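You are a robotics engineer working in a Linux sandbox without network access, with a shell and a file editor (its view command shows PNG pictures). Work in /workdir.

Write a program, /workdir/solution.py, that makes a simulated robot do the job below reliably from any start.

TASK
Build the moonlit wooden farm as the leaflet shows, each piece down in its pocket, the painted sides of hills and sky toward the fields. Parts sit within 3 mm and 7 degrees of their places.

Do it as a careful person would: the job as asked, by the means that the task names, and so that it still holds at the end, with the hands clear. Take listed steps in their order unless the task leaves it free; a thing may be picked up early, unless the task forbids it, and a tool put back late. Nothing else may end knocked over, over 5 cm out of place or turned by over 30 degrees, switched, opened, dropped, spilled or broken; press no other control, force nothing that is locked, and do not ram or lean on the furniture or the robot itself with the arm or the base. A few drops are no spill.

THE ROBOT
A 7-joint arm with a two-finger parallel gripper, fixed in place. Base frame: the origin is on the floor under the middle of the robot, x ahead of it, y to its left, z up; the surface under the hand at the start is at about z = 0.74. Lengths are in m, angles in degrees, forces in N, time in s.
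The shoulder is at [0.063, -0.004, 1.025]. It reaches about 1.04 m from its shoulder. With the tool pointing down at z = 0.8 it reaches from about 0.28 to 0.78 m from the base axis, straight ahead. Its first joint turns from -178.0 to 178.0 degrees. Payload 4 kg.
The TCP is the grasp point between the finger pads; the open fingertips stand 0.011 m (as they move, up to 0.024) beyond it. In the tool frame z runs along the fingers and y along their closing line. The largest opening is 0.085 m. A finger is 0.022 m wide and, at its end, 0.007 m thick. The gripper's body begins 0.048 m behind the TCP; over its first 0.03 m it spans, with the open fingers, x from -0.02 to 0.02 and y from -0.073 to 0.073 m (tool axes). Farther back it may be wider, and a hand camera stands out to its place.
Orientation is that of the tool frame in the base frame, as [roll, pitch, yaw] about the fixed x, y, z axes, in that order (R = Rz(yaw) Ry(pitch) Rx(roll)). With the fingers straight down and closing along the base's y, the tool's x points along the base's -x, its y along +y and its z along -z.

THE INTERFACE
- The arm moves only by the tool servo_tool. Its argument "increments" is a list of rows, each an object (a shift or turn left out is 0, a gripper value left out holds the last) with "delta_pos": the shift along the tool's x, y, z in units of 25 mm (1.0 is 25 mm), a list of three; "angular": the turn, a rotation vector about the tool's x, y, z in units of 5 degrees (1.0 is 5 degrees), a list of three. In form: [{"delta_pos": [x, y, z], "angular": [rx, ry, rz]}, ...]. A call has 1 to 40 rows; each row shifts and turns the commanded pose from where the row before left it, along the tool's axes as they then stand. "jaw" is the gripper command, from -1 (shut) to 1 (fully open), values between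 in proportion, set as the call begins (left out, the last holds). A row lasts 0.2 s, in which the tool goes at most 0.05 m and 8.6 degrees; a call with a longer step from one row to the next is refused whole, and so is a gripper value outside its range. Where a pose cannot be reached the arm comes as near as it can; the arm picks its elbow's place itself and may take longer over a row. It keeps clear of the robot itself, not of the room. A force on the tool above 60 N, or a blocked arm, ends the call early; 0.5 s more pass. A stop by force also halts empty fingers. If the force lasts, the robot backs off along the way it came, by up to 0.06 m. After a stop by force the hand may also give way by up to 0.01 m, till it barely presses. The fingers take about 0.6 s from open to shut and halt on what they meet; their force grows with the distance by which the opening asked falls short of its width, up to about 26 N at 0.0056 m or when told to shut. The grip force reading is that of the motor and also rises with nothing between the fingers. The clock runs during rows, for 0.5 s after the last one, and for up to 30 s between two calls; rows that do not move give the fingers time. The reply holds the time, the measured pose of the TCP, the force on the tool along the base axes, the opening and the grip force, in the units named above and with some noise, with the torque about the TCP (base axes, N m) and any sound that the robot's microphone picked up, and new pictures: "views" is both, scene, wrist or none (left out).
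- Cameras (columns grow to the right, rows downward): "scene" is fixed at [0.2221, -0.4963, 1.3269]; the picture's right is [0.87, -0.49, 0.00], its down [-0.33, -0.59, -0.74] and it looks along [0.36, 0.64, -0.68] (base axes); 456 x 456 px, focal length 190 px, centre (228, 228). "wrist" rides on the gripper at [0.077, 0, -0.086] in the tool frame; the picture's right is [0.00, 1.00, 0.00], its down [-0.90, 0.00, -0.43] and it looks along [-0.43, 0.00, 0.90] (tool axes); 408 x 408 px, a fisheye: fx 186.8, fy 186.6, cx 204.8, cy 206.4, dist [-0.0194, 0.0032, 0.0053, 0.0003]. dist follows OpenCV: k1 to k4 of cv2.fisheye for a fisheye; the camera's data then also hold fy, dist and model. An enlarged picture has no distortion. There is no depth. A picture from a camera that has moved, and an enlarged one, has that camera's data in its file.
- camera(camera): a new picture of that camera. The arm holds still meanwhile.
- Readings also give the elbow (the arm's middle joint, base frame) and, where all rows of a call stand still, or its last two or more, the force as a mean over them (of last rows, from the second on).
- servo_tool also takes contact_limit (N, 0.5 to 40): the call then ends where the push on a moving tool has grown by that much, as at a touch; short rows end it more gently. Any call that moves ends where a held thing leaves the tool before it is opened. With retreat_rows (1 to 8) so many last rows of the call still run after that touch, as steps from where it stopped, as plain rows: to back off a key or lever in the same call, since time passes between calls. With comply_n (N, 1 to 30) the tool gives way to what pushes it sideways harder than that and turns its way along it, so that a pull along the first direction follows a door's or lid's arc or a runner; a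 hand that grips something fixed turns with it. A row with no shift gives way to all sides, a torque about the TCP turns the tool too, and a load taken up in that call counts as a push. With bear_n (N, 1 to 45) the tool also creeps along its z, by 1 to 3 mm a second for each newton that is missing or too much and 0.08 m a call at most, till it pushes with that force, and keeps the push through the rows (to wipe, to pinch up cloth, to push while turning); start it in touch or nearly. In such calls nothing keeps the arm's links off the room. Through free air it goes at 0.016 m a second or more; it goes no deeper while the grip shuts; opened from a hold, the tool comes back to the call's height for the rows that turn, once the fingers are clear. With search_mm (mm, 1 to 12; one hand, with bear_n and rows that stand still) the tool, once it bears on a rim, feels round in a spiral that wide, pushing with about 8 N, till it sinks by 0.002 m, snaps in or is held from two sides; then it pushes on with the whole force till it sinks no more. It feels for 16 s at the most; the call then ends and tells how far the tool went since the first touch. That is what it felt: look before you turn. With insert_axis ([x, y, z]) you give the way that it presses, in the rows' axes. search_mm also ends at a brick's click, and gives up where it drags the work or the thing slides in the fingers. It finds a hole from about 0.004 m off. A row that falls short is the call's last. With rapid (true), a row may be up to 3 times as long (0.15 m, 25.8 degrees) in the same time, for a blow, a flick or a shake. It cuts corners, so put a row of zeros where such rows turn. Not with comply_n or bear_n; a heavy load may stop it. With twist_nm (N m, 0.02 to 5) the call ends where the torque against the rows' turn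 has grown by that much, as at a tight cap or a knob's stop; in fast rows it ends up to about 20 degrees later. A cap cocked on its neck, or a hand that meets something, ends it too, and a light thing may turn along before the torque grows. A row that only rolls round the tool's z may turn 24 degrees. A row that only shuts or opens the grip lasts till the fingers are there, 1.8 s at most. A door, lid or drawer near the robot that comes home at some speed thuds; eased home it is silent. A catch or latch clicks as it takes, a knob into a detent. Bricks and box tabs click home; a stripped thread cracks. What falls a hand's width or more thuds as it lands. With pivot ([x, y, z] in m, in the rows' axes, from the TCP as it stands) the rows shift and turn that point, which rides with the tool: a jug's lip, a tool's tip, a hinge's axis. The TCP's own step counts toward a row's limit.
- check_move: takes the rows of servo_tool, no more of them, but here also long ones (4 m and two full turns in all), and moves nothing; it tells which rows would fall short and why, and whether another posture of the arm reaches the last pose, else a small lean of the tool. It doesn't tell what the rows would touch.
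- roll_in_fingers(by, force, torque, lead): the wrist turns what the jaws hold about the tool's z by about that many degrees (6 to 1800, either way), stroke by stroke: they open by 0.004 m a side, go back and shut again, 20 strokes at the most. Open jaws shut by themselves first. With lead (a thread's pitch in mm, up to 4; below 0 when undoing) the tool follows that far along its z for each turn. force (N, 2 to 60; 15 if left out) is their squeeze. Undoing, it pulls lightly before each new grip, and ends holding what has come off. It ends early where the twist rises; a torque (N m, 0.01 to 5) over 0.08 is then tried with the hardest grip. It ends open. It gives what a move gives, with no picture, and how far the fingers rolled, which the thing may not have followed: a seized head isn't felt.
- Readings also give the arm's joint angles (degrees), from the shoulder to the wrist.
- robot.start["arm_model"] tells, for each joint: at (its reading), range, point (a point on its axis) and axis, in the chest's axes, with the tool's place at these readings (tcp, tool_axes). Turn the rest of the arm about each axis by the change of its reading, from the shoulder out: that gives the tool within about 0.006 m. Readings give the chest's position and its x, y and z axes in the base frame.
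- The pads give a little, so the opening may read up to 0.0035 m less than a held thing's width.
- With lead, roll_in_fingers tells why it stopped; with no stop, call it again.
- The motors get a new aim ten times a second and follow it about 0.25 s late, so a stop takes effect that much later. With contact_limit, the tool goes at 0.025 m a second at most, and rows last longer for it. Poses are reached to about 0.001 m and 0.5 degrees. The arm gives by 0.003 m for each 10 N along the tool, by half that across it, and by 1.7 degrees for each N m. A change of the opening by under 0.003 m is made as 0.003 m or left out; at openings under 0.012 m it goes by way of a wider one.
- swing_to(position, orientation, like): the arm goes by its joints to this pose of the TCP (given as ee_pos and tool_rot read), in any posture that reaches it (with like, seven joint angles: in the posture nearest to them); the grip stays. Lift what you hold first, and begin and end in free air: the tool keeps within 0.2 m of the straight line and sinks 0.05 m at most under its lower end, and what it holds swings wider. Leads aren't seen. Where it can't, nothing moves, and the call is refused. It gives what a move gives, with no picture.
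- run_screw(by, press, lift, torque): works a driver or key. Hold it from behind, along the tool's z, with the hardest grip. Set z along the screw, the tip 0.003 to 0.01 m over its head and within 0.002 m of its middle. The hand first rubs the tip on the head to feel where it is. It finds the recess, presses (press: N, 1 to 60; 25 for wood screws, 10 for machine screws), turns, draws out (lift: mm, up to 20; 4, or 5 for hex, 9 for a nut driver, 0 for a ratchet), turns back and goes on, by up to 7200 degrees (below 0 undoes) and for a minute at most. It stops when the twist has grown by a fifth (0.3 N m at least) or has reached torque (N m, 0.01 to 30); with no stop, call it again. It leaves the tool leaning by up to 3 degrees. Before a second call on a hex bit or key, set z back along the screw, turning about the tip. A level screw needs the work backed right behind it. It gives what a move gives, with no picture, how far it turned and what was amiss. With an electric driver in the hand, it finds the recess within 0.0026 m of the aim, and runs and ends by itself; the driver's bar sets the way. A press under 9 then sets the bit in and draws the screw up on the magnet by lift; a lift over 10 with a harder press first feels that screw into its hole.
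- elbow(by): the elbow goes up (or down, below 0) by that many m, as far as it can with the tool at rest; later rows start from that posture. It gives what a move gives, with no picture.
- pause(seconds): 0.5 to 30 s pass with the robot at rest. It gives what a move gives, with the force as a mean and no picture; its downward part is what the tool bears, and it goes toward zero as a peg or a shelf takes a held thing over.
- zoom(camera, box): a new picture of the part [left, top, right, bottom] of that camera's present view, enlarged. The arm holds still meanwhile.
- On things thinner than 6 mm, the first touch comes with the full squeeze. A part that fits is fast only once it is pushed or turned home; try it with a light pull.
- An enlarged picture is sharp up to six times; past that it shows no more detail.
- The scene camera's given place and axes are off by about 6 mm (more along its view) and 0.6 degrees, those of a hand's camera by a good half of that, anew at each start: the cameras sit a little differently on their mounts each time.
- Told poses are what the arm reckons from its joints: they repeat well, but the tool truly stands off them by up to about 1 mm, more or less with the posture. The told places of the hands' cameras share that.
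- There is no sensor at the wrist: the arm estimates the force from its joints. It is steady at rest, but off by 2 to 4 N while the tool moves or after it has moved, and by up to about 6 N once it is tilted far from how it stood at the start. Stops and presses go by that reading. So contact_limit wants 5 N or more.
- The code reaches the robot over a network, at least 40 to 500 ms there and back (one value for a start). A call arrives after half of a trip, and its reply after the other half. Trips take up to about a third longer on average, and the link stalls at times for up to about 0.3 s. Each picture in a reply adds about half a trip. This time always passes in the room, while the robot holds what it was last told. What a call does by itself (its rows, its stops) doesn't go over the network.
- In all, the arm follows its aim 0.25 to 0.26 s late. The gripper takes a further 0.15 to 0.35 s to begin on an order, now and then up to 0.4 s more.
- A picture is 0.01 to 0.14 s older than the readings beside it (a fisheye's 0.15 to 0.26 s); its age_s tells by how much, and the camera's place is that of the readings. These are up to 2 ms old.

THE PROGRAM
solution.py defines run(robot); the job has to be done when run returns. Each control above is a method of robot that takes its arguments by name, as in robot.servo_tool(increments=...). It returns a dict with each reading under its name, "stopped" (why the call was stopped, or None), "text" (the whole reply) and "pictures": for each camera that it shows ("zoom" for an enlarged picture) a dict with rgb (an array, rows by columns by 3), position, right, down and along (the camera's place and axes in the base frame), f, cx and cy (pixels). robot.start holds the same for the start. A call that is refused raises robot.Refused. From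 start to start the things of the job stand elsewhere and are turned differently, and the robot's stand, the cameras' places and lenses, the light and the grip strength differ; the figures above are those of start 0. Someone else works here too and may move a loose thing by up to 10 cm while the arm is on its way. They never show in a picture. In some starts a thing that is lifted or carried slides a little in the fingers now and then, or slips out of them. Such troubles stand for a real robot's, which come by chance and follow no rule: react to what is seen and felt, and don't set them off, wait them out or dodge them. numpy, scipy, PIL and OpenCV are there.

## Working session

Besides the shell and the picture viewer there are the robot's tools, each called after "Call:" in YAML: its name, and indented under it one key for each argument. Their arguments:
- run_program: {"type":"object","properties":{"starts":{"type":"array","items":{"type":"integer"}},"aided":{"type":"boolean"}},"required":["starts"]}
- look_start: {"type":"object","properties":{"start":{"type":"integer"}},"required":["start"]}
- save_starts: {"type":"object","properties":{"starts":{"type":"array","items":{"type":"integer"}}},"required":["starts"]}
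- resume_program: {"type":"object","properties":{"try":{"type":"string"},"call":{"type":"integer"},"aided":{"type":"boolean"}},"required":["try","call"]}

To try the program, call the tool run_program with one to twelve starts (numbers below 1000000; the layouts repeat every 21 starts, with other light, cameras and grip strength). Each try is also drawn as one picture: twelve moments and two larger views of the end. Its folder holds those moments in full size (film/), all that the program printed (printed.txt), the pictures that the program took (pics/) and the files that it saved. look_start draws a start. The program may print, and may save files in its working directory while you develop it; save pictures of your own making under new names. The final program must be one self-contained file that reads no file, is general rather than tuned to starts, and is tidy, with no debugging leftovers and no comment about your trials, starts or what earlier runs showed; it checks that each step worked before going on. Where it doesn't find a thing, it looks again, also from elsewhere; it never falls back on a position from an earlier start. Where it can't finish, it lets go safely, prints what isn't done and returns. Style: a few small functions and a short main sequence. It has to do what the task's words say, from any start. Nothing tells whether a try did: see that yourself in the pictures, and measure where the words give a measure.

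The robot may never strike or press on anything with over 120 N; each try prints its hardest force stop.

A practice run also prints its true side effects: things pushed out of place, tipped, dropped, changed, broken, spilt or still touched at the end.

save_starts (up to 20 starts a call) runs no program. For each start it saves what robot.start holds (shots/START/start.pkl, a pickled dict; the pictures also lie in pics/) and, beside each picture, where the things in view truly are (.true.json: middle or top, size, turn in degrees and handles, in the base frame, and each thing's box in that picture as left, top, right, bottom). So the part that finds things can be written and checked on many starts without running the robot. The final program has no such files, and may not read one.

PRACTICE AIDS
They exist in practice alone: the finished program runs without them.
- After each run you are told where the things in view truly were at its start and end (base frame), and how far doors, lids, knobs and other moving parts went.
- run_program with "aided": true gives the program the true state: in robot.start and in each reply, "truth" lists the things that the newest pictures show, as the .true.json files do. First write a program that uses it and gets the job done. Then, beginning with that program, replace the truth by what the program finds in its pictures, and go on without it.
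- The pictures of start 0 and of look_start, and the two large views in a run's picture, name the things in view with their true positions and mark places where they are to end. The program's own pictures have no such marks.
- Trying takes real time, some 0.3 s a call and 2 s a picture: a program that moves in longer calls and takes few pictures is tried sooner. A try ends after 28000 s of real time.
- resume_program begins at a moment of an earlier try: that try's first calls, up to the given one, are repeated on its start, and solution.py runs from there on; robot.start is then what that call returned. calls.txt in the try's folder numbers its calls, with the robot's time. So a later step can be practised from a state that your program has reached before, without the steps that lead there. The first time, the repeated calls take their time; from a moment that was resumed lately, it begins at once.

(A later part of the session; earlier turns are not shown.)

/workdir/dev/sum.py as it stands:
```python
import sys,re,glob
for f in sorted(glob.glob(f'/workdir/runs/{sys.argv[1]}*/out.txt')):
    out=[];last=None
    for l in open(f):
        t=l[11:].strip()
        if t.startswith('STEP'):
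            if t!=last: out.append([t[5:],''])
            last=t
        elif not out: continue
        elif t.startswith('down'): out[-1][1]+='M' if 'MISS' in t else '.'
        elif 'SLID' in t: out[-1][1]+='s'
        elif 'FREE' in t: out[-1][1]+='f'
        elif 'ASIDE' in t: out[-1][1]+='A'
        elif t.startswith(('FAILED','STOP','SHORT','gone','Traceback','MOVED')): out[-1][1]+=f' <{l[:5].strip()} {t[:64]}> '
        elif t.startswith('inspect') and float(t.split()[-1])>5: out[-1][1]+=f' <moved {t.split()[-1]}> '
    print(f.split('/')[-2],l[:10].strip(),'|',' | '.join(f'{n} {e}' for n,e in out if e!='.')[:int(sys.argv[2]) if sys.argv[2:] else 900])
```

Call:
run_program:
  starts: [48,56,59,22,33,21,24,23,25,34,26,36]

```text
start 48: the program ran to its end; ended at 1474 s after 795 calls; force stops 0; side effects: none; picture: runs/021_start48/film.png
truly, at the start (base frame, m): night sky panel middle [0.295, 0.756, 0.823], turned -45.0 degrees; olive hill panel middle [0.256, 0.717, 0.801], turned -45.0 degrees; wide green hill middle [0.173, 0.722, 0.79], turned -45.0 degrees; narrow green hill middle [0.267, 0.629, 0.789], turned -45.0 degrees; wooden moon middle [0.107, 0.696, 0.821], turned -45.0 degrees; wooden tree middle [0.121, 0.644, 0.782], turned -44.0 degrees; wooden tree middle [0.054, 0.647, 0.782], turned 46.0 degrees; wooden tree middle [0.196, 0.506, 0.782], turned 34.0 degrees; green field tile middle [0.263, 0.426, 0.758], turned 145.0 degrees; red field tile middle [0.105, 0.59, 0.758], turned -28.0 degrees; olive field tile middle [0.151, 0.532, 0.758], turned 76.0 degrees; wooden barn middle [0.616, 0.438, 0.769], turned -25.0 degrees; barn roof middle [0.315, 0.347, 0.76], turned 149.0 degrees; wooden farmhouse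 middle [0.475, 0.199, 0.771], turned -164.0 degrees; farmhouse roof middle [0.542, 0.267, 0.761], turned -154.0 degrees; wooden silo middle [0.688, 0.257, 0.78], turned -38.0 degrees
truly, at the end (base frame, m): night sky panel middle [0.474, 0.54, 0.831], turned -45.0 degrees; olive hill panel middle [0.447, 0.513, 0.809], turned -45.0 degrees; wide green hill middle [0.387, 0.541, 0.798], turned -45.0 degrees; narrow green hill middle [0.485, 0.444, 0.797], turned -45.0 degrees; wooden moon middle [0.485, 0.502, 0.829], turned -45.0 degrees; wooden tree middle [0.456, 0.363, 0.794], turned -46.0 degrees; wooden tree middle [0.434, 0.458, 0.794], turned -6.0 degrees; wooden tree middle [0.41, 0.482, 0.794], turned 16.0 degrees; green field tile middle [0.308, 0.479, 0.77], turned 180.0 degrees; red field tile middle [0.351, 0.437, 0.77], turned -90.0 degrees; olive field tile middle [0.393, 0.395, 0.77], turned 90.0 degrees; wooden barn middle [0.33, 0.537, 0.781], turned -45.0 degrees; barn roof middle [0.33, 0.537, 0.808], turned 135.0 degrees; wooden farmhouse middle [0.461, 0.417, 0.783], turned 135.0 degrees; farmhouse roof middle [0.461, 0.417, 0.813], turned 135.0 degrees; wooden chimney middle [0.461, 0.417, 0.825], turned -45.0 degrees
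Not done: dome

start 56: the program ran to its end; ended at 1084 s after 729 calls; force stops 0; side effects: none; picture: runs/021_start56/film.png
truly, at the start (base frame, m): night sky panel middle [0.721, -0.189, 0.823], turned -135.0 degrees; olive hill panel middle [0.682, -0.15, 0.801], turned -135.0 degrees; wide green hill middle [0.687, -0.067, 0.79], turned -135.0 degrees; narrow green hill middle [0.593, -0.161, 0.789], turned -135.0 degrees; wooden moon middle [0.66, -0.002, 0.821], turned -135.0 degrees; wooden tree middle [0.427, -0.13, 0.782], turned -169.0 degrees; wooden tree middle [0.685, -0.295, 0.773], turned -8.0 degrees; wooden tree middle [0.52, -0.031, 0.782], turned 117.0 degrees; green field tile middle [0.371, -0.173, 0.758], turned -6.0 degrees; red field tile middle [0.581, 0.009, 0.758], turned -14.0 degrees; olive field tile middle [0.494, -0.103, 0.758], turned -122.0 degrees; wooden barn middle [0.245, -0.675, 0.769], turned -148.0 degrees; barn roof middle [0.212, -0.518, 0.76], turned -135.0 degrees; wooden farmhouse middle [0.138, -0.576, 0.771], turned 65.0 degrees; farmhouse roof middle [0.12, -0.43, 0.761], turned 49.0 degrees; wooden chimney middle [0.187, -0.325, 0.763], turned -172.0 degrees
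truly, at the end (base frame, m): night sky panel middle [0.504, -0.368, 0.831], turned -135.0 degrees; olive hill panel middle [0.478, -0.341, 0.809], turned -135.0 degrees; wide green hill middle [0.506, -0.281, 0.798], turned -135.0 degrees; narrow green hill middle [0.409, -0.379, 0.797], turned -135.0 degrees; wooden moon middle [0.466, -0.379, 0.829], turned -135.0 degrees; wooden tree middle [0.422, -0.329, 0.794], turned 163.0 degrees; wooden tree middle [0.327, -0.35, 0.794], turned -76.0 degrees; wooden tree middle [0.447, -0.304, 0.794], turned 76.0 degrees; green field tile middle [0.444, -0.202, 0.77], turned 0.0 degrees; red field tile middle [0.402, -0.244, 0.77], turned -90.0 degrees; olive field tile middle [0.359, -0.287, 0.77], turned 180.0 degrees; wooden barn middle [0.502, -0.225, 0.781], turned -135.0 degrees; barn roof middle [0.501, -0.225, 0.808], turned -135.0 degrees; wooden farmhouse middle [0.381, -0.355, 0.783], turned 45.0 degrees; farmhouse roof middle [0.381, -0.355, 0.813], turned 44.0 degrees; wooden chimney middle [0.381, -0.355, 0.825], turned -136.0 degrees
The farm is built.

start 59: the program ran to its end; ended at 927 s after 639 calls; force stops 0; side effects: none; picture: runs/021_start59/film.png
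truly, at the start (base frame, m): night sky panel middle [0.685, -0.154, 0.823], turned -135.0 degrees; olive hill panel middle [0.646, -0.115, 0.801], turned -135.0 degrees; wide green hill middle [0.651, -0.032, 0.79], turned -135.0 degrees; narrow green hill middle [0.558, -0.125, 0.789], turned -135.0 degrees; wooden moon middle [0.625, 0.034, 0.821], turned -135.0 degrees; wooden tree middle [0.431, -0.059, 0.782], turned -64.0 degrees; wooden tree middle [0.537, -0.055, 0.786], turned -135.0 degrees; wooden tree middle [0.666, -0.225, 0.773], turned -34.0 degrees; green field tile middle [0.578, 0.093, 0.758], turned -56.0 degrees; red field tile middle [0.375, -0.117, 0.758], turned 140.0 degrees; olive field tile middle [0.487, -0.033, 0.758], turned 70.0 degrees; wooden barn middle [0.14, -0.365, 0.769], turned -114.0 degrees; barn roof middle [0.073, -0.344, 0.76], turned 125.0 degrees; wooden farmhouse middle [0.225, -0.349, 0.771], turned -74.0 degrees; farmhouse roof middle [0.221, -0.233, 0.761], turned -95.0 degrees; wooden chimney middle [0.245, -0.557, 0.763], turned 29.0 degrees
truly, at the end (base frame, m): night sky panel middle [0.468, -0.332, 0.831], turned -135.0 degrees; olive hill panel middle [0.442, -0.305, 0.809], turned -135.0 degrees; wide green hill middle [0.47, -0.246, 0.798], turned -135.0 degrees; narrow green hill middle [0.373, -0.343, 0.797], turned -135.0 degrees; wooden moon middle [0.43, -0.344, 0.829], turned -135.0 degrees; wooden tree middle [0.411, -0.268, 0.794], turned -90.0 degrees; wooden tree middle [0.387, -0.292, 0.794], turned 166.0 degrees; wooden tree middle [0.292, -0.314, 0.794], turned 8.0 degrees; green field tile middle [0.408, -0.166, 0.77], turned -90.0 degrees; red field tile middle [0.366, -0.209, 0.77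], turned 90.0 degrees; olive field tile middle [0.324, -0.251, 0.77], turned 0.0 degrees; wooden barn middle [0.466, -0.189, 0.781], turned 45.0 degrees; barn roof middle [0.466, -0.189, 0.808], turned -135.0 degrees; wooden farmhouse middle [0.345, -0.32, 0.783], turned -135.0 degrees; farmhouse roof middle [0.346, -0.32, 0.813], turned -135.0 degrees; wooden chimney middle [0.346, -0.321, 0.825], turned 45.0 degrees
The farm is built.

start 22: the program ran to its end; ended at 1592 s after 966 calls; force stops 0; side effects: none; picture: runs/021_start22/film.png
truly, at the start (base frame, m): night sky panel middle [0.72, -0.26, 0.823], turned -135.0 degrees; olive hill panel middle [0.682, -0.221, 0.801], turned -135.0 degrees; wide green hill middle [0.687, -0.138, 0.79], turned -135.0 degrees; narrow green hill middle [0.593, -0.231, 0.789], turned -135.0 degrees; wooden moon middle [0.66, -0.072, 0.821], turned -135.0 degrees; wooden tree middle [0.389, -0.221, 0.782], turned -67.0 degrees; wooden tree middle [0.673, -0.468, 0.752], turned -149.0 degrees; wooden tree middle [0.682, -0.364, 0.773], turned 69.0 degrees; green field tile middle [0.749, -0.306, 0.749], turned -89.0 degrees; red field tile middle [0.607, -0.005, 0.758], turned -70.0 degrees; olive field tile middle [0.527, -0.139, 0.758], turned 29.0 degrees; wooden barn middle [0.124, -0.467, 0.769], turned -146.0 degrees; barn roof middle [0.199, -0.6, 0.76], turned 120.0 degrees; wooden farmhouse middle [0.244, -0.723, 0.771], turned 104.0 degrees; farmhouse roof middle [0.157, -0.403, 0.761], turned -35.0 degrees; wooden chimney middle [0.213, -0.465, 0.763], turned 37.0 degrees
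truly, at the end (base frame, m): night sky panel middle [0.504, -0.438, 0.831], turned -135.0 degrees; olive hill panel middle [0.477, -0.411, 0.809], turned -135.0 degrees; wide green hill middle [0.505, -0.352, 0.798], turned -135.0 degrees; narrow green hill middle [0.409, -0.449, 0.797], turned -135.0 degrees; wooden moon middle [0.466, -0.45, 0.829], turned -135.0 degrees; wooden tree middle [0.447, -0.374, 0.794], turned -76.0 degrees; wooden tree middle [0.673, -0.468, 0.752], turned -149.0 degrees; wooden tree middle [0.327, -0.42, 0.794], turned 106.0 degrees; green field tile middle [0.444, -0.273, 0.77], turned -90.0 degrees; red field tile middle [0.401, -0.314, 0.77], turned -90.0 degrees; olive field tile middle [0.359, -0.358, 0.77], turned 0.0 degrees; wooden barn middle [0.502, -0.295, 0.781], turned -135.0 degrees; barn roof middle [0.502, -0.295, 0.808], turned -135.0 degrees; wooden farmhouse middle [0.381, -0.426, 0.783], turned 45.0 degrees; farmhouse roof middle [0.381, -0.426, 0.813], turned 45.0 degrees; wooden chimney middle [0.381, -0.426, 0.825], turned 45.0 degrees
Not done: middle tree

start 33: the program ran to its end; ended at 1678 s after 1169 calls; force stops 0; side effects: none; picture: runs/021_start33/film.png
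truly, at the start (base frame, m): night sky panel middle [0.685, -0.224, 0.823], turned -135.0 degrees; olive hill panel middle [0.646, -0.185, 0.801], turned -135.0 degrees; wide green hill middle [0.651, -0.103, 0.79], turned -135.0 degrees; narrow green hill middle [0.558, -0.196, 0.789], turned -135.0 degrees; wooden moon middle [0.625, -0.037, 0.821], turned -135.0 degrees; wooden tree middle [0.583, -0.357, 0.782], turned -173.0 degrees; wooden tree middle [0.489, -0.072, 0.782], turned -22.0 degrees; wooden tree middle [0.525, -0.408, 0.782], turned 47.0 degrees; green field tile middle [0.642, -0.326, 0.754], turned -70.0 degrees; red field tile middle [0.591, 0.001, 0.758], turned -4.0 degrees; olive field tile middle [0.34, -0.219, 0.758], turned -29.0 degrees; wooden barn middle [0.365, -0.545, 0.769], turned -50.0 degrees; barn roof middle [0.185, -0.288, 0.758], turned -39.0 degrees; wooden farmhouse middle [0.225, -0.535, 0.771], turned -133.0 degrees; farmhouse roof middle [0.143, -0.549, 0.761], turned 153.0 degrees; wooden chimney middle [0.254, -0.47, 0.763], turned -70.0 degrees
truly, at the end (base frame, m): night sky panel middle [0.469, -0.403, 0.831], turned -135.0 degrees; olive hill panel middle [0.442, -0.376, 0.809], turned -135.0 degrees; wide green hill middle [0.47, -0.317, 0.798], turned -135.0 degrees; narrow green hill middle [0.374, -0.414, 0.797], turned -135.0 degrees; wooden moon middle [0.431, -0.414, 0.829], turned -135.0 degrees; wooden tree middle [0.292, -0.385, 0.794], turned -159.0 degrees; wooden tree middle [0.412, -0.339, 0.794], turned -48.0 degrees; wooden tree middle [0.386, -0.364, 0.794], turned 46.0 degrees; green field tile middle [0.408, -0.237, 0.77], turned -90.0 degrees; red field tile middle [0.366, -0.28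, 0.77], turned -90.0 degrees; olive field tile middle [0.324, -0.322, 0.77], turned 0.0 degrees; wooden barn middle [0.466, -0.26, 0.781], turned 45.0 degrees; barn roof middle [0.466, -0.259, 0.808], turned 45.0 degrees; wooden farmhouse middle [0.346, -0.39, 0.783], turned -135.0 degrees; farmhouse roof middle [0.346, -0.39, 0.813], turned -134.0 degrees; wooden chimney middle [0.346, -0.39, 0.825], turned -44.0 degrees
The farm is built.

start 21: the program ran to its end; ended at 2284 s after 1572 calls; force stops 0; side effects: none; picture: runs/021_start21/film.png
truly, at the start (base frame, m): night sky panel middle [0.593, 0.326, 0.823], turned -90.0 degrees; olive hill panel middle [0.538, 0.326, 0.801], turned -90.0 degrees; wide green hill middle [0.483, 0.388, 0.79], turned -90.0 degrees; narrow green hill middle [0.483, 0.256, 0.789], turned -90.0 degrees; wooden moon middle [0.418, 0.416, 0.821], turned -90.0 degrees; wooden tree middle [0.363, 0.414, 0.782], turned 59.0 degrees; wooden tree middle [0.418, 0.291, 0.786], turned -90.0 degrees; wooden tree middle [0.632, 0.258, 0.773], turned -75.0 degrees; green field tile middle [0.368, 0.3, 0.758], turned 6.0 degrees; red field tile middle [0.341, 0.25, 0.758], turned -154.0 degrees; olive field tile middle [0.336, 0.183, 0.758], turned 89.0 degrees; wooden barn middle [0.385, -0.187, 0.769], turned 136.0 degrees; barn roof middle [0.304, -0.34, 0.76], turned -174.0 degrees; wooden farmhouse middle [0.465, -0.285, 0.771], turned -87.0 degrees; farmhouse roof middle [0.283, 0.052, 0.76], turned -142.0 degrees; wooden chimney middle [0.51, -0.385, 0.746], turned 70.0 degrees
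truly, at the end (base frame, m): night sky panel middle [0.566, 0.047, 0.831], turned -90.0 degrees; olive hill panel middle [0.528, 0.046, 0.809], turned -90.0 degrees; wide green hill middle [0.506, 0.108, 0.798], turned -90.0 degrees; narrow green hill middle [0.507, -0.029, 0.797], turned -90.0 degrees; wooden moon middle [0.547, 0.012, 0.829], turned -90.0 degrees; wooden tree middle [0.48, 0.016, 0.794], turned 0.0 degrees; wooden tree middle [0.48, 0.051, 0.794], turned -134.0 degrees; wooden tree middle [0.429, -0.066, 0.794], turned -46.0 degrees; green field tile middle [0.406, 0.122, 0.77], turned -45.0 degrees; red field tile middle [0.406, 0.061, 0.77], turned 135.0 degrees; olive field tile middle [0.406, 0.001, 0.77], turned 45.0 degrees; wooden barn middle [0.464, 0.147, 0.781], turned -90.0 degrees; barn roof middle [0.464, 0.146, 0.808], turned -90.0 degrees; wooden farmhouse middle [0.471, -0.031, 0.783], turned -90.0 degrees; farmhouse roof middle [0.47, -0.031, 0.813], turned -90.0 degrees; wooden chimney middle [0.429, -0.227, 0.755], turned 20.0 degrees
Not done: chimney

start 24: the program ran to its end; ended at 985 s after 659 calls; force stops 0; side effects: none; picture: runs/021_start24/film.png
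truly, at the start (base frame, m): night sky panel middle [0.614, -0.224, 0.823], turned -135.0 degrees; olive hill panel middle [0.576, -0.185, 0.801], turned -135.0 degrees; wide green hill middle [0.581, -0.103, 0.79], turned -135.0 degrees; narrow green hill middle [0.487, -0.196, 0.789], turned -135.0 degrees; wooden moon middle [0.554, -0.037, 0.821], turned -135.0 degrees; wooden tree middle [0.503, -0.354, 0.782], turned -49.0 degrees; wooden tree middle [0.349, -0.139, 0.782], turned -83.0 degrees; wooden tree middle [0.561, -0.33, 0.773], turned 142.0 degrees; green field tile middle [0.443, -0.03, 0.758], turned -92.0 degrees; red field tile middle [0.52, 0.001, 0.758], turned -100.0 degrees; olive field tile middle [0.383, -0.082, 0.758], turned 70.0 degrees; wooden barn middle [0.136, -0.433, 0.769], turned 49.0 degrees; barn roof middle [0.11, -0.368, 0.76], turned 14.0 degrees; wooden farmhouse middle [0.254, -0.563, 0.771], turned 179.0 degrees; farmhouse roof middle [0.167, -0.249, 0.761], turned -126.0 degrees; wooden chimney middle [0.177, -0.629, 0.763], turned 56.0 degrees
truly, at the end (base frame, m): night sky panel middle [0.398, -0.403, 0.831], turned -135.0 degrees; olive hill panel middle [0.371, -0.376, 0.809], turned -135.0 degrees; wide green hill middle [0.4, -0.317, 0.798], turned -135.0 degrees; narrow green hill middle [0.303, -0.414, 0.797], turned -135.0 degrees; wooden moon middle [0.36, -0.414, 0.829], turned -135.0 degrees; wooden tree middle [0.316, -0.363, 0.794], turned -31.0 degrees; wooden tree middle [0.34, -0.339, 0.794], turned -130.0 degrees; wooden tree middle [0.221, -0.385, 0.794], turned 150.0 degrees; green field tile middle [0.337, -0.237, 0.77], turned -90.0 degrees; red field tile middle [0.295, -0.279, 0.77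], turned -180.0 degrees; olive field tile middle [0.253, -0.322, 0.77], turned 0.0 degrees; wooden barn middle [0.395, -0.26, 0.781], turned 45.0 degrees; barn roof middle [0.395, -0.259, 0.808], turned 45.0 degrees; wooden farmhouse middle [0.275, -0.391, 0.783], turned -135.0 degrees; farmhouse roof middle [0.275, -0.391, 0.813], turned -135.0 degrees; wooden chimney middle [0.275, -0.392, 0.825], turned 45.0 degrees
The farm is built.

start 23: the program ran to its end; ended at 1131 s after 720 calls; force stops 0; side effects: none; picture: runs/021_start23/film.png
truly, at the start (base frame, m): night sky panel middle [0.685, -0.154, 0.823], turned -135.0 degrees; olive hill panel middle [0.646, -0.115, 0.801], turned -135.0 degrees; wide green hill middle [0.651, -0.032, 0.79], turned -135.0 degrees; narrow green hill middle [0.558, -0.125, 0.789], turned -135.0 degrees; wooden moon middle [0.625, 0.034, 0.821], turned -135.0 degrees; wooden tree middle [0.579, -0.012, 0.786], turned -135.0 degrees; wooden tree middle [0.524, -0.029, 0.782], turned 2.0 degrees; wooden tree middle [0.621, -0.376, 0.752], turned -63.0 degrees; green field tile middle [0.489, 0.013, 0.758], turned -114.0 degrees; red field tile middle [0.588, 0.076, 0.758], turned -58.0 degrees; olive field tile middle [0.409, -0.074, 0.758], turned 180.0 degrees; wooden barn middle [0.002, -0.385, 0.765], turned -69.0 degrees; barn roof middle [0.138, -0.556, 0.76], turned -144.0 degrees; wooden farmhouse middle [0.156, -0.397, 0.771], turned 146.0 degrees; farmhouse roof middle [0.268, -0.514, 0.761], turned -78.0 degrees; wooden chimney middle [0.254, -0.586, 0.763], turned -64.0 degrees
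truly, at the end (base frame, m): night sky panel middle [0.469, -0.332, 0.831], turned -135.0 degrees; olive hill panel middle [0.442, -0.306, 0.809], turned -135.0 degrees; wide green hill middle [0.471, -0.246, 0.798], turned -135.0 degrees; narrow green hill middle [0.373, -0.343, 0.797], turned -135.0 degrees; wooden moon middle [0.431, -0.344, 0.829], turned -135.0 degrees; wooden tree middle [0.386, -0.292, 0.794], turned 165.0 degrees; wooden tree middle [0.411, -0.268, 0.794], turned -29.0 degrees; wooden tree middle [0.292, -0.314, 0.794], turned -119.0 degrees; green field tile middle [0.408, -0.166, 0.77], turned -180.0 degrees; red field tile middle [0.366, -0.209, 0.77], turned -180.0 degrees; olive field tile middle [0.324, -0.251, 0.77], turned -180.0 degrees; wooden barn middle [0.467, -0.189, 0.781], turned 45.0 degrees; barn roof middle [0.467, -0.189, 0.808], turned -135.0 degrees; wooden farmhouse middle [0.345, -0.32, 0.783], turned -135.0 degrees; farmhouse roof middle [0.345, -0.321, 0.813], turned -135.0 degrees; wooden chimney middle [0.346, -0.321, 0.825], turned -45.0 degrees
The farm is built.

start 25: the program ran to its end; ended at 1252 s after 724 calls; force stops 0; side effects: none; picture: runs/021_start25/film.png
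truly, at the start (base frame, m): night sky panel middle [0.543, 0.276, 0.823], turned -90.0 degrees; olive hill panel middle [0.488, 0.276, 0.801], turned -90.0 degrees; wide green hill middle [0.433, 0.338, 0.79], turned -90.0 degrees; narrow green hill middle [0.433, 0.206, 0.789], turned -90.0 degrees; wooden moon middle [0.368, 0.366, 0.821], turned -90.0 degrees; wooden tree middle [0.391, 0.301, 0.775], turned -131.0 degrees; wooden tree middle [0.59, 0.08, 0.773], turned 49.0 degrees; wooden tree middle [0.368, 0.181, 0.786], turned -90.0 degrees; green field tile middle [0.29, 0.287, 0.758], turned -54.0 degrees; red field tile middle [0.284, 0.079, 0.758], turned 48.0 degrees; olive field tile middle [0.291, 0.137, 0.758], turned 147.0 degrees; wooden barn middle [0.273, -0.106, 0.769], turned 19.0 degrees; barn roof middle [0.249, -0.18, 0.76], turned 174.0 degrees; wooden farmhouse middle [0.376, -0.285, 0.771], turned -84.0 degrees; farmhouse roof middle [0.504, -0.226, 0.761], turned -149.0 degrees; wooden chimney middle [0.328, -0.41, 0.763], turned -96.0 degrees
truly, at the end (base frame, m): night sky panel middle [0.516, -0.003, 0.831], turned -90.0 degrees; olive hill panel middle [0.478, -0.003, 0.809], turned -90.0 degrees; wide green hill middle [0.456, 0.059, 0.798], turned -90.0 degrees; narrow green hill middle [0.456, -0.079, 0.797], turned -90.0 degrees; wooden moon middle [0.498, -0.039, 0.829], turned -90.0 degrees; wooden tree middle [0.378, -0.116, 0.794], turned -59.0 degrees; wooden tree middle [0.43, 0.001, 0.794], turned 45.0 degrees; wooden tree middle [0.43, -0.034, 0.794], turned -118.0 degrees; green field tile middle [0.356, 0.071, 0.77], turned -135.0 degrees; red field tile middle [0.356, 0.011, 0.77], turned 45.0 degrees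; olive field tile middle [0.356, -0.049, 0.77], turned 135.0 degrees; wooden barn middle [0.413, 0.096, 0.781], turned 90.0 degrees; barn roof middle [0.413, 0.096, 0.808], turned -90.0 degrees; wooden farmhouse middle [0.42, -0.082, 0.783], turned -90.0 degrees; farmhouse roof middle [0.421, -0.082, 0.813], turned -90.0 degrees; wooden chimney middle [0.421, -0.082, 0.825], turned -90.0 degrees
The farm is built.

start 34: the program ran to its end; ended at 997 s after 621 calls; force stops 0; side effects: none; picture: runs/021_start34/film.png
truly, at the start (base frame, m): night sky panel middle [0.685, -0.224, 0.823], turned -135.0 degrees; olive hill panel middle [0.646, -0.185, 0.801], turned -135.0 degrees; wide green hill middle [0.651, -0.103, 0.79], turned -135.0 degrees; narrow green hill middle [0.558, -0.196, 0.789], turned -135.0 degrees; wooden moon middle [0.625, -0.037, 0.821], turned -135.0 degrees; wooden tree middle [0.397, -0.164, 0.782], turned 57.0 degrees; wooden tree middle [0.537, -0.125, 0.786], turned -135.0 degrees; wooden tree middle [0.356, -0.186, 0.782], turned -32.0 degrees; green field tile middle [0.508, -0.047, 0.758], turned -135.0 degrees; red field tile middle [0.558, 0.002, 0.758], turned -135.0 degrees; olive field tile middle [0.441, -0.113, 0.758], turned -156.0 degrees; wooden barn middle [0.146, -0.643, 0.769], turned 55.0 degrees; barn roof middle [0.232, -0.545, 0.76], turned -15.0 degrees; wooden farmhouse middle [0.231, -0.629, 0.771], turned 125.0 degrees; farmhouse roof middle [0.141, -0.475, 0.761], turned 90.0 degrees; wooden silo middle [0.081, -0.566, 0.78], turned -114.0 degrees
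truly, at the end (base frame, m): night sky panel middle [0.469, -0.403, 0.831], turned -135.0 degrees; olive hill panel middle [0.441, -0.377, 0.809], turned -135.0 degrees; wide green hill middle [0.471, -0.317, 0.798], turned -135.0 degrees; narrow green hill middle [0.373, -0.414, 0.797], turned -135.0 degrees; wooden moon middle [0.43, -0.414, 0.829], turned -135.0 degrees; wooden tree middle [0.387, -0.363, 0.794], turned 30.0 degrees; wooden tree middle [0.291, -0.385, 0.794], turned -178.0 degrees; wooden tree middle [0.411, -0.339, 0.794], turned -46.0 degrees; green field tile middle [0.409, -0.237, 0.77], turned -180.0 degrees; red field tile middle [0.366, -0.279, 0.77], turned 90.0 degrees; olive field tile middle [0.324, -0.322, 0.77], turned 180.0 degrees; wooden barn middle [0.466, -0.26, 0.781], turned 45.0 degrees; barn roof middle [0.466, -0.261, 0.808], turned 45.0 degrees; wooden farmhouse middle [0.345, -0.391, 0.783], turned -135.0 degrees; farmhouse roof middle [0.345, -0.391, 0.813], turned 45.0 degrees; wooden chimney middle [0.345, -0.392, 0.825], turned -45.0 degrees
The farm is built.

start 26: the program ran to its end; ended at 1581 s after 1096 calls; force stops 0; side effects: none; picture: runs/021_start26/film.png
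truly, at the start (base frame, m): night sky panel middle [0.685, -0.154, 0.823], turned -135.0 degrees; olive hill panel middle [0.646, -0.115, 0.801], turned -135.0 degrees; wide green hill middle [0.651, -0.032, 0.79], turned -135.0 degrees; narrow green hill middle [0.558, -0.125, 0.789], turned -135.0 degrees; wooden moon middle [0.625, 0.034, 0.821], turned -135.0 degrees; wooden tree middle [0.346, -0.137, 0.782], turned 94.0 degrees; wooden tree middle [0.5, 0.016, 0.782], turned -96.0 degrees; wooden tree middle [0.441, -0.072, 0.782], turned -112.0 degrees; green field tile middle [0.383, -0.084, 0.758], turned 82.0 degrees; red field tile middle [0.588, 0.078, 0.758], turned -64.0 degrees; olive field tile middle [0.459, -0.026, 0.758], turned -135.0 degrees; wooden barn middle [0.254, -0.583, 0.769], turned 157.0 degrees; barn roof middle [0.02, -0.481, 0.758], turned -149.0 degrees; wooden farmhouse middle [0.032, -0.392, 0.771], turned 21.0 degrees; farmhouse roof middle [0.16, -0.306, 0.761], turned 100.0 degrees; wooden chimney middle [0.204, -0.198, 0.754], turned -117.0 degrees
truly, at the end (base frame, m): night sky panel middle [0.469, -0.332, 0.831], turned -135.0 degrees; olive hill panel middle [0.443, -0.305, 0.809], turned -135.0 degrees; wide green hill middle [0.471, -0.246, 0.798], turned -135.0 degrees; narrow green hill middle [0.374, -0.343, 0.797], turned -135.0 degrees; wooden moon middle [0.431, -0.344, 0.829], turned -135.0 degrees; wooden tree middle [0.292, -0.314, 0.794], turned 77.0 degrees; wooden tree middle [0.387, -0.293, 0.794], turned -135.0 degrees; wooden tree middle [0.412, -0.268, 0.794], turned -137.0 degrees; green field tile middle [0.408, -0.166, 0.77], turned 90.0 degrees; red field tile middle [0.366, -0.208,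 0.77], turned -180.0 degrees; olive field tile middle [0.324, -0.251, 0.77], turned -180.0 degrees; wooden barn middle [0.467, -0.189, 0.781], turned -135.0 degrees; barn roof middle [0.467, -0.188, 0.808], turned -135.0 degrees; wooden farmhouse middle [0.346, -0.319, 0.783], turned 45.0 degrees; farmhouse roof middle [0.346, -0.319, 0.813], turned 45.0 degrees; wooden chimney middle [0.346, -0.319, 0.825], turned -135.0 degrees
The farm is built.

start 36: the program ran to its end; ended at 2328 s after 1586 calls; force stops 0; side effects: none; picture: runs/021_start36/film.png
truly, at the start (base frame, m): night sky panel middle [0.721, -0.118, 0.823], turned -135.0 degrees; olive hill panel middle [0.682, -0.079, 0.801], turned -135.0 degrees; wide green hill middle [0.687, 0.003, 0.79], turned -135.0 degrees; narrow green hill middle [0.593, -0.09, 0.789], turned -135.0 degrees; wooden moon middle [0.66, 0.069, 0.821], turned -135.0 degrees; wooden tree middle [0.529, -0.011, 0.782], turned -88.0 degrees; wooden tree middle [0.748, -0.273, 0.752], turned 93.0 degrees; wooden tree middle [0.642, -0.249, 0.773], turned -3.0 degrees; green field tile middle [0.399, -0.076, 0.758], turned 126.0 degrees; red field tile middle [0.578, 0.073, 0.758], turned -124.0 degrees; olive field tile middle [0.513, 0.045, 0.758], turned 38.0 degrees; wooden barn middle [0.153, -0.289, 0.769], turned 177.0 degrees; barn roof middle [0.269, -0.166, 0.76], turned -25.0 degrees; wooden farmhouse middle [0.213, -0.554, 0.771], turned 42.0 degrees; farmhouse roof middle [0.084, -0.474, 0.759], turned 51.0 degrees; wooden chimney middle [0.277, -0.554, 0.763], turned 28.0 degrees
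truly, at the end (base frame, m): night sky panel middle [0.505, -0.296, 0.831], turned -135.0 degrees; olive hill panel middle [0.478, -0.269, 0.809], turned -135.0 degrees; wide green hill middle [0.506, -0.21, 0.798], turned -135.0 degrees; narrow green hill middle [0.41, -0.307, 0.797], turned -135.0 degrees; wooden moon middle [0.467, -0.307, 0.829], turned -135.0 degrees; wooden tree middle [0.447, -0.232, 0.794], turned -122.0 degrees; wooden tree middle [0.328, -0.278, 0.794], turned 63.0 degrees; wooden tree middle [0.423, -0.256, 0.794], turned -14.0 degrees; green field tile middle [0.444, -0.13, 0.77], turned 90.0 degrees; red field tile middle [0.402, -0.172, 0.77], turned -180.0 degrees; olive field tile middle [0.359, -0.215, 0.77], turned 0.0 degrees; wooden barn middle [0.502, -0.152, 0.781], turned -135.0 degrees; barn roof middle [0.502, -0.152, 0.808], turned 45.0 degrees; wooden farmhouse middle [0.382, -0.284, 0.783], turned 45.0 degrees; farmhouse roof middle [0.382, -0.284, 0.813], turned 45.0 degrees; wooden chimney middle [0.381, -0.283, 0.825], turned 45.0 degrees
The farm is built.
```

```bash
cd /workdir; python3 dev/sum.py 021 620; ls -la runs/021*/log.pkl | awk '{print $5}' | xargs
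```

```text
021_start21 2284 v414 | red tile MMMM. | olive tile MMMM. | farmhouse roof  <538 STOP None [0.3, 5.1, -0.2] []>  <538 SHORT 43.79 4.09 [7.2, -11.1, 1.0, 139.8, 1.8, 66.3, 31.4]> M. | barn roof  <moved 6.85> . | chimney A.A.A.A.A.A.A.A.A.A.A.A. | wide hill  <1181 SHORT 3.64 0.07 [14.0, 49.1, -41.3, 62.6, 30.7, 78.3, 39.0]> . | moon . <1378 FAILED the moon does not sit home> . | chimney A.A.A.A.A.A.A.A.A.A.A.A.A.A.A.A.A.A.A.A.A.A.A.A.
021_start22 1592 v324 | green tile A.. | red tile .. | silo A. <moved 9.98> A.. | middle tree A. <945 FAILED something is in the way of the tree>  <959 FAILED something is in the way of the tree>  <972 FAILED something is in the way of the tree>  <985 FAILED something is in the way of the tree>  | chimney .. | moon  <1296 STOP None [-0.6, -1.3, -0.1] []>  <1296 SHORT 45.42 1.50 [-13.6, 61.7, -7.4, 2.1, 7.1, 101.0, -0.2]>  <1305 FAILED the moon is not in sight> . | middle tree  <1477 FAILED something is in the way of the tree>  <1488 FAILED something is in the way of the tree>  <1498 FAILED something is in the way of the tree>  <1509 FAI
021_start23 1131 v213 | dome  <455 FAILED the dome has moved>  <moved 79.24> . | farmhouse roof M. | left tree M. | middle tree M. | right tree A.As..
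021_start24 984 v205 | pumpkin M. | wide hill  <707 STOP stopped in row 5: the held thing left the tool; the command>  <707 SHORT 198.19 0.66 [-53.6, 35.6, -33.1, 95.0, -0.5, 47.5, 72.6]>  <707 FAILED stopped in row 5: the held thing left the tool; the comma> . | moon s.
021_start25 1251 v217 | right tree A.A.. | wide hill Mf. <949 FAILED the wide hill does not sit home> . | sky Ms.
021_start26 1580 v342 | farmhouse  <moved 8.73> . | silo  <377 STOP stopped in row 8: the held thing left the tool; the command>  <377 SHORT 136.87 18.70 [-58.5, 27.0, -3.3, 109.7, 2.4, 43.4, 65.2]>  <377 FAILED stopped in row 8: the held thing left the tool; the comma>  <moved 5.58> As.. | dome . <551 FAILED the dome does not sit home>  <moved 40.65> . | moon M. <1057 FAILED the moon does not sit home> M. <1104 FAILED the moon does not sit home> M. <1160 FAILED the moon does not sit home> MMM. <1232 FAILED the moon does not sit home>  | sky M. <1308 FAILED the sky does not sit home> . <1368 FAILED review olive hill>  | olive hill ..
021_start33 1677 v359 | green tile A <moved 11.31> .. | red tile .. | right tree fMMM. | narrow hill sMMMMMf. | moon M. <1149 FAILED the moon does not sit home> M. <1206 FAILED the moon does not sit home> M. <1263 FAILED the moon does not sit home> M. <1314 FAILED the moon does not sit home>  | sky M. <1393 FAILED the sky does not sit home> M. <1469 FAILED review olive hill>  | olive hill ..
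021_start34 997 v192 | olive tile  <moved 30.02> . | dome  <435 SHORT 3.04 0.57 [-87.4, 30.6, 20.4, 109.3, -15.6, 43.0, 72.1]> .
021_start36 2328 v485 | olive tile M. | right tree A.A.. | moon M. <1108 FAILED the moon does not sit home> MMM. <1184 FAILED the moon does not sit home> M. <1241 FAILED the moon does not sit home> M. <1299 FAILED the moon does not sit home>  | sky M. <1386 FAILED the sky does not sit home> M. <1462 FAILED the sky does not sit home> . <1519 FAILED the sky does not sit home> M. <1607 FAILED the sky does not sit home>  <1624 FAILED review olive hill>  | olive hill .. | moon M. <1795 FAILED the moon does not sit home> . <1845 FAILED the moon does not sit home> . <1890 FAILED the moon does not sit home> M. <1953 FAILED the moon does not sit
021_start48 1474 v271 | farmhouse  <244 FAILED the farmhouse has moved>  <moved 60.24> . | dome  <441 STOP stopped in row 5: the held thing left the tool; the command>  <441 SHORT 53.08 4.83 [54.4, 40.0, 3.8, 87.9, -2.9, 52.3, 50.5]>  <441 FAILED stopped in row 5: the held thing left the tool; the comma>  <464 STOP None [0.8, 0.0, -0.4] []>  <464 SHORT 153.57 6.34 [84.0, 62.1, -8.1, 1.5, 7.6, 101.3, 0.1]>  <468 STOP None [-0.6, 0.5, 0.2] []>  <468 SHORT 126.37 9.60 [74.6, 61.8, 6.5, 1.6, -6.3, 101.3, 0.3]>  <484 FAILED the dome can't be reached>  <514 FAILED the dome can't be reached>  <544 FAILED the dome can't be reached>  <573 FAILED
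021_start56 1084 v215 | green tile  <116 FAILED the green tile has moved>  <moved 30.36> . | silo  <moved 6.36> A.A.. | sky MMM.
021_start59 927 v194 | barn M. | right tree  <622 STOP None [0.7, 1.4, 0.4] []>  <622 SHORT 73.79 1.55 [-26.2, 73.3, -5.3, 3.0, -9.4, 116.6, -52.3]> .
17891849 14646359 9495932 9650324 13663606 18096087 14980454 10854132 24034211 13900036 8870801 10229813
```

```bash
cd /workdir; sed -n '/STEP olive hill/,$p' runs/021_start26/out.txt | grep -v "stars\|STEP" | cut -c1-130 | head -40; echo; grep "review" -B3 runs/021_start{26,33,36}/out.txt | cut -c14-130; sed -n '/STEP olive hill/,$p' runs/021_start33/out.txt | grep -v "stars\|STEP" | cut -c1-130 | head -20;  sed -n '/STEP olive hill/,$p' runs/021_start36/out.txt | grep -v "stars\|STEP" | cut -c1-130 | head -20
```

```text
  952 v179   inspect 0.88 0.80 [ 61.5 279.4 -16.3] tilt 0 moved 0.81
  952 v179   plan 76.33 [ -0.   56.7 105.9] pitch 5.00 twist 52 77
  961 v181   grip 0.90 0.43 gap 9.20 9.00 [-0.5  0.   0.1 -0.2 -0.1  0.1]
  967 v183   inhand 0.84 0.82 0.73  foot [-0.1 -0.3 -0. ] rot [ 0.2 -0.  -0.1] gap 8.90
  967 v184   board 1.00 [-0.14, -0.36, -0.49, 0.04]
  984 v184   down n 6 [ 0.2  0.2 -1.9] [0.6 0.6 0.3] [1.2, 2.7, 1.6] j3 -5.00 
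  993 v188   seat 0.89 0.88 [-0.   0.8 -0.1] [-0.   0.2 -0. ]
 1004 v190   inspect 0.83 0.72 [-58.1 370.1 -15.7] tilt 0 moved 1.59
 1004 v190   plan 8.48 [  0.   -0.  128.5] pitch 0.00 twist 42 88
 1013 v191   grip 0.76 0.15 gap 7.90 8.00 [-0.3 -0.1 -0.2  0.2 -0.1 -0.1]
 1020 v192   inhand 0.82 0.77 0.71  foot [-0.6 -0.2 -0.2] rot [ 0.  -0.2 -0. ] gap 7.90
 1020 v193   board 1.00 [0.1, -0.15, -2.78, -0.04]
 1033 v193   down n 7 [  0.7   0.3 -11.5] [ 0.4  0.1 -3.1] [0.3, 2.0, 2.1] j3 -7.80 MISS
 1035 v194   inhand 0.83 0.78 0.70  foot [-0.2  0.  -0.1] rot [ 0.  -0.1 -0. ] gap 7.90
 1035 v195   board 0.98 [0.11, -0.15, -0.02, 0.02]
 1042 v195   down n 1 [ -0.2  -0.1 -11.3] [-0.2  0.1 -3.2] [1.4, 2.2, 2.3] j3 -7.80 
 1051 v197   seat 0.75 0.79 [ 0.4 -0.9  3. ] [ 0.1 -0.2  0.1]
 1057 v200   seat 0.80 0.81 [ 0.1 -1.   3.2] [-0.  -0.   0.1]
 1057 v200   FAILED the moon does not sit home
 1062 v202   inspect 0.85 0.72 [ 70.9 -34.   -4.9] tilt 0 moved 0.15
 1062 v202   plan 5.34 [  0.   -0.  128.5] pitch 0.00 twist 88 88
 1071 v203   grip 0.74 0.05 gap 7.90 8.00 [ 0.1 -0.5 -0.5 -0.1  0.1 -0.2]
 1074 v204   inhand 0.82 0.77 0.70  foot [-0.5  0.3 -0.1] rot [-0.1 -0.2 -0. ] gap 7.90
 1074 v205   board 1.00 [0.13, 0.16, 0.01, 0.0]
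 1080 v205   down n 0 [ -0.2   0.  -11.6] [-0.1  0.5 -3.1] [-0.1, 0.7, 1.1] j3 -8.00 MISS
 1083 v206   inhand 0.82 0.78 0.70  foot [ 0.1 -0.5  0.1] rot [ 0.1 -0.  -0. ] gap 7.90
 1083 v207   board 1.00 [-0.31, 0.07, -0.01, -0.02]
 1089 v207   down n 0 [  0.2  -0.1 -11.1] [ 0.   0.1 -3. ] [0.1, 0.3, 1.8] j3 -8.00 
 1098 v209   seat 0.63 0.82 [-0.2 -2.8  3.8] [ 2.  -0.3  0. ]
 1104 v212   seat 0.80 0.82 [-0.2 -2.8  3.5] [ 2.  -0.1 -0.1]
 1104 v212   FAILED the moon does not sit home
 1110 v214   inspect 0.80 0.72 [ 71.1 -34.6  -4.5] tilt 2 moved 0.15
 1110 v214   plan 5.60 [  0.   -0.  128.5] pitch 0.00 twist 87 88
 1119 v215   grip 0.69 0.59 gap 7.90 8.00 [ 0.9 -0.3  0.1  0.1 -0.2 -0. ]
 1123 v216   inhand 0.82 0.77 0.67  foot [-0.4  0.1 -0.3] rot [-0.1 -0.1  0. ] gap 7.90
 1123 v217   board 1.00 [0.16, -0.2, -0.01, 0.0]
 1134 v217   down n 7 [ -0.    0.1 -10.1] [ 0.2  0.5 -2.9] [-0.5, 2.2, 3.4] j3 -8.30 MISS
 1136 v218   inhand 0.83 0.79 0.69  foot [-0.3 -0.3 -0.2] rot [ 0.1 -0.   0. ] gap 7.90
 1136 v219   board 1.00 [0.1, 0.03, -0.0, 0.01]
 1144 v219   down n 2 [  0.2   0.1 -10.6] [ 0.   0.4 -3.1] [-0.4, 1.2, 1.8] j3 -8.10 

t26/out.txt- 1354 v275   seat 0.83 0.83 [-0.1 -0.4  2.7] [-0.1  0.3  0.1]
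t26/out.txt- 1360 v279   seat 0.74 0.83 [ 0.  -0.2  3.5] [-0.1  0.   0. ]
t26/out.txt- 1368 v285   seat 0.77 0.77 [-0.  -0.3  3.7] [-0.2  0.2  0. ]
t26/out.txt: 1368 v285   FAILED review olive hill

t33/out.txt- 1454 v292   seat 0.81 0.81 [ 0.2 -1.1  2.6] [ 0.2 -0.   0.1]
t33/out.txt- 1460 v296   seat 0.59 0.82 [ 0.3 -0.5  4.3] [-0.1  0.   0.1]
t33/out.txt- 1469 v302   seat 0.72 0.65 [ 0.6 -0.6  4.9] [-0.3 -0.7  0.1]
t33/out.txt: 1469 v302   FAILED review olive hill

t36/out.txt- 1607 v312   FAILED the sky does not sit home
t36/out.txt- 1614 v316   seat 0.68 0.80 [-0.5 -1.2  4. ] [-0.3  0.2  0.1]
t36/out.txt- 1624 v322   seat 0.75 0.76 [-0.5 -0.8  3.8] [-0.3 -0.   0. ]
t36/out.txt: 1624 v322   FAILED review olive hill

t36/out.txt- 2030 v408   seat 0.84 0.84 [-0.5  0.1  2.4] [-0.1  0.5  0. ]
t36/out.txt- 2037 v412   seat 0.82 0.83 [-0.2  0.2  2.7] [-0.2  0.3  0. ]
t36/out.txt- 2046 v418   seat 0.74 0.75 [-0.1  0.1  2.5] [ 0.   0.  -0.1]
t36/out.txt: 2046 v418   FAILED review olive hill
 1046 v197   inspect 0.85 0.79 [ 61.5 279.7 -16. ] tilt 0 moved 0.67
 1046 v197   plan 71.75 [ -0.   39.9 106.9] pitch 5.00 twist 59 85
 1055 v199   grip 0.80 0.36 gap 8.80 9.00 [-0.4 -0.6  0.2  0.1 -0.1 -0.1]
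 1061 v201   inhand 0.82 0.80 0.74  foot [ 0.  -0.1  0. ] rot [-0.1  0.   0. ] gap 8.80
 1061 v202   board 1.00 [0.05, -0.21, -0.52, 0.04]
 1078 v202   down n 5 [ 0.7  0.6 -2. ] [ 0.9  0.8 -0.6] [1.8, -0.6, -2.2] j3 -5.30 
 1087 v206   seat 0.87 0.86 [-0.2  0.8  0.7] [0.2 0.5 0. ]
 1098 v208   inspect 0.76 0.68 [-57.8 370.4 -15.1] tilt 0 moved 1.15
 1098 v208   plan 9.04 [  0.   -0.  128.5] pitch 0.00 twist 49 93
 1107 v209   grip 0.83 0.12 gap 8.00 8.00 [ 0.3 -0.3 -0.8  0.1  0.1  0.2]
 1115 v210   inhand 0.80 0.75 0.66  foot [-0.3 -0.5 -0. ] rot [ 0.1 -0.1  0. ] gap 8.00
 1115 v211   board 1.00 [0.19, -0.25, -3.08, -0.06]
 1121 v211   down n 0 [ -0.    0.2 -11.5] [  0.3   0.8 -10.6] [1.4, -0.2, -0.7] j3 -9.60 MISS
 1124 v212   inhand 0.82 0.78 0.69  foot [-0.2 -0.1  0.1] rot [ 0.1 -0.1  0. ] gap 8.00
 1124 v213   board 0.98 [0.02, 0.21, 0.0, -0.01]
 1133 v213   down n 4 [  0.4   0.1 -11.4] [ 0.4  0.3 -3.9] [0.6, 0.3, 0.2] j3 -9.70 
 1142 v215   seat 0.75 0.81 [ 0.1 -0.9  3.9] [ 0.1 -0.3 -0. ]
 1149 v218   seat 0.77 0.79 [-0.  -1.   3.6] [ 0.  -0.1 -0.1]
 1149 v218   FAILED the moon does not sit home
 1154 v220   inspect 0.83 0.68 [ 70.8 -34.2  -4.2] tilt 0 moved 0.32
  988 v164   inspect 0.90 0.81 [ 61.5 280.1 -16.5] tilt 0 moved 1.03
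  988 v164   plan 75.68 [ -0.   56.7 105.9] pitch 5.00 twist 49 72
  999 v166   grip 0.71 0.46 gap 9.20 9.00 [-0.7  0.4 -0.3  0.1  0.2  0.2]
 1005 v168   inhand 0.87 0.86 0.75  foot [-0.2  0.4 -0.1] rot [-0.1 -0.1 -0.3] gap 8.90
 1005 v169   board 0.91 [-0.08, -0.14, 0.01, 0.06]
 1026 v169   down n 7 [ 0.7 -0.  -2.6] [0.7 0.2 0.5] [0.8, -0.3, 0.9] j3 -5.20 
 1036 v173   seat 0.85 0.88 [ 0.6 -0.5  1.5] [-0.2 -0.2  0.1]
 1043 v175   inspect 0.74 0.69 [-57.8 370.5 -15.6] tilt 0 moved 1.33
 1043 v175   plan 7.58 [  0.   -0.  128.5] pitch 0.00 twist 38 82
 1053 v176   grip 0.76 0.14 gap 8.10 8.00 [ 0.5 -0.2 -2.6 -0.1 -0.1 -0.1]
 1061 v177   inhand 0.80 0.77 0.70  foot [-0.3 -0.2  0.1] rot [ 0.  -0.2 -0. ] gap 8.10
 1061 v178   board 0.98 [0.05, -0.44, -3.83, 0.01]
 1075 v178   down n 7 [  1.   -0.4 -12.1] [ 0.9  0.1 -3.9] [-0.3, 0.7, 2.7] j3 -4.60 MISS
 1078 v179   inhand 0.83 0.78 0.69  foot [-0.3 -0.2 -0. ] rot [ 0.1 -0.1 -0. ] gap 8.10
 1078 v180   board 1.00 [0.02, 0.17, 0.01, -0.02]
 1091 v180   down n 7 [ -0.    0.5 -11.5] [-0.2  0.3 -3.9] [0.6, -0.2, 3.9] j3 -4.60 
 1100 v182   seat 0.76 0.80 [ 0.3 -0.3  3.8] [ 0.1 -0.1  0.2]
 1108 v185   seat 0.79 0.80 [ 0.3 -0.2  3.7] [0.1 0.1 0.1]
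 1108 v185   FAILED the moon does not sit home
 1114 v187   inspect 0.80 0.69 [ 70.7 -34.8  -4.1] tilt 0 moved 0.21
```

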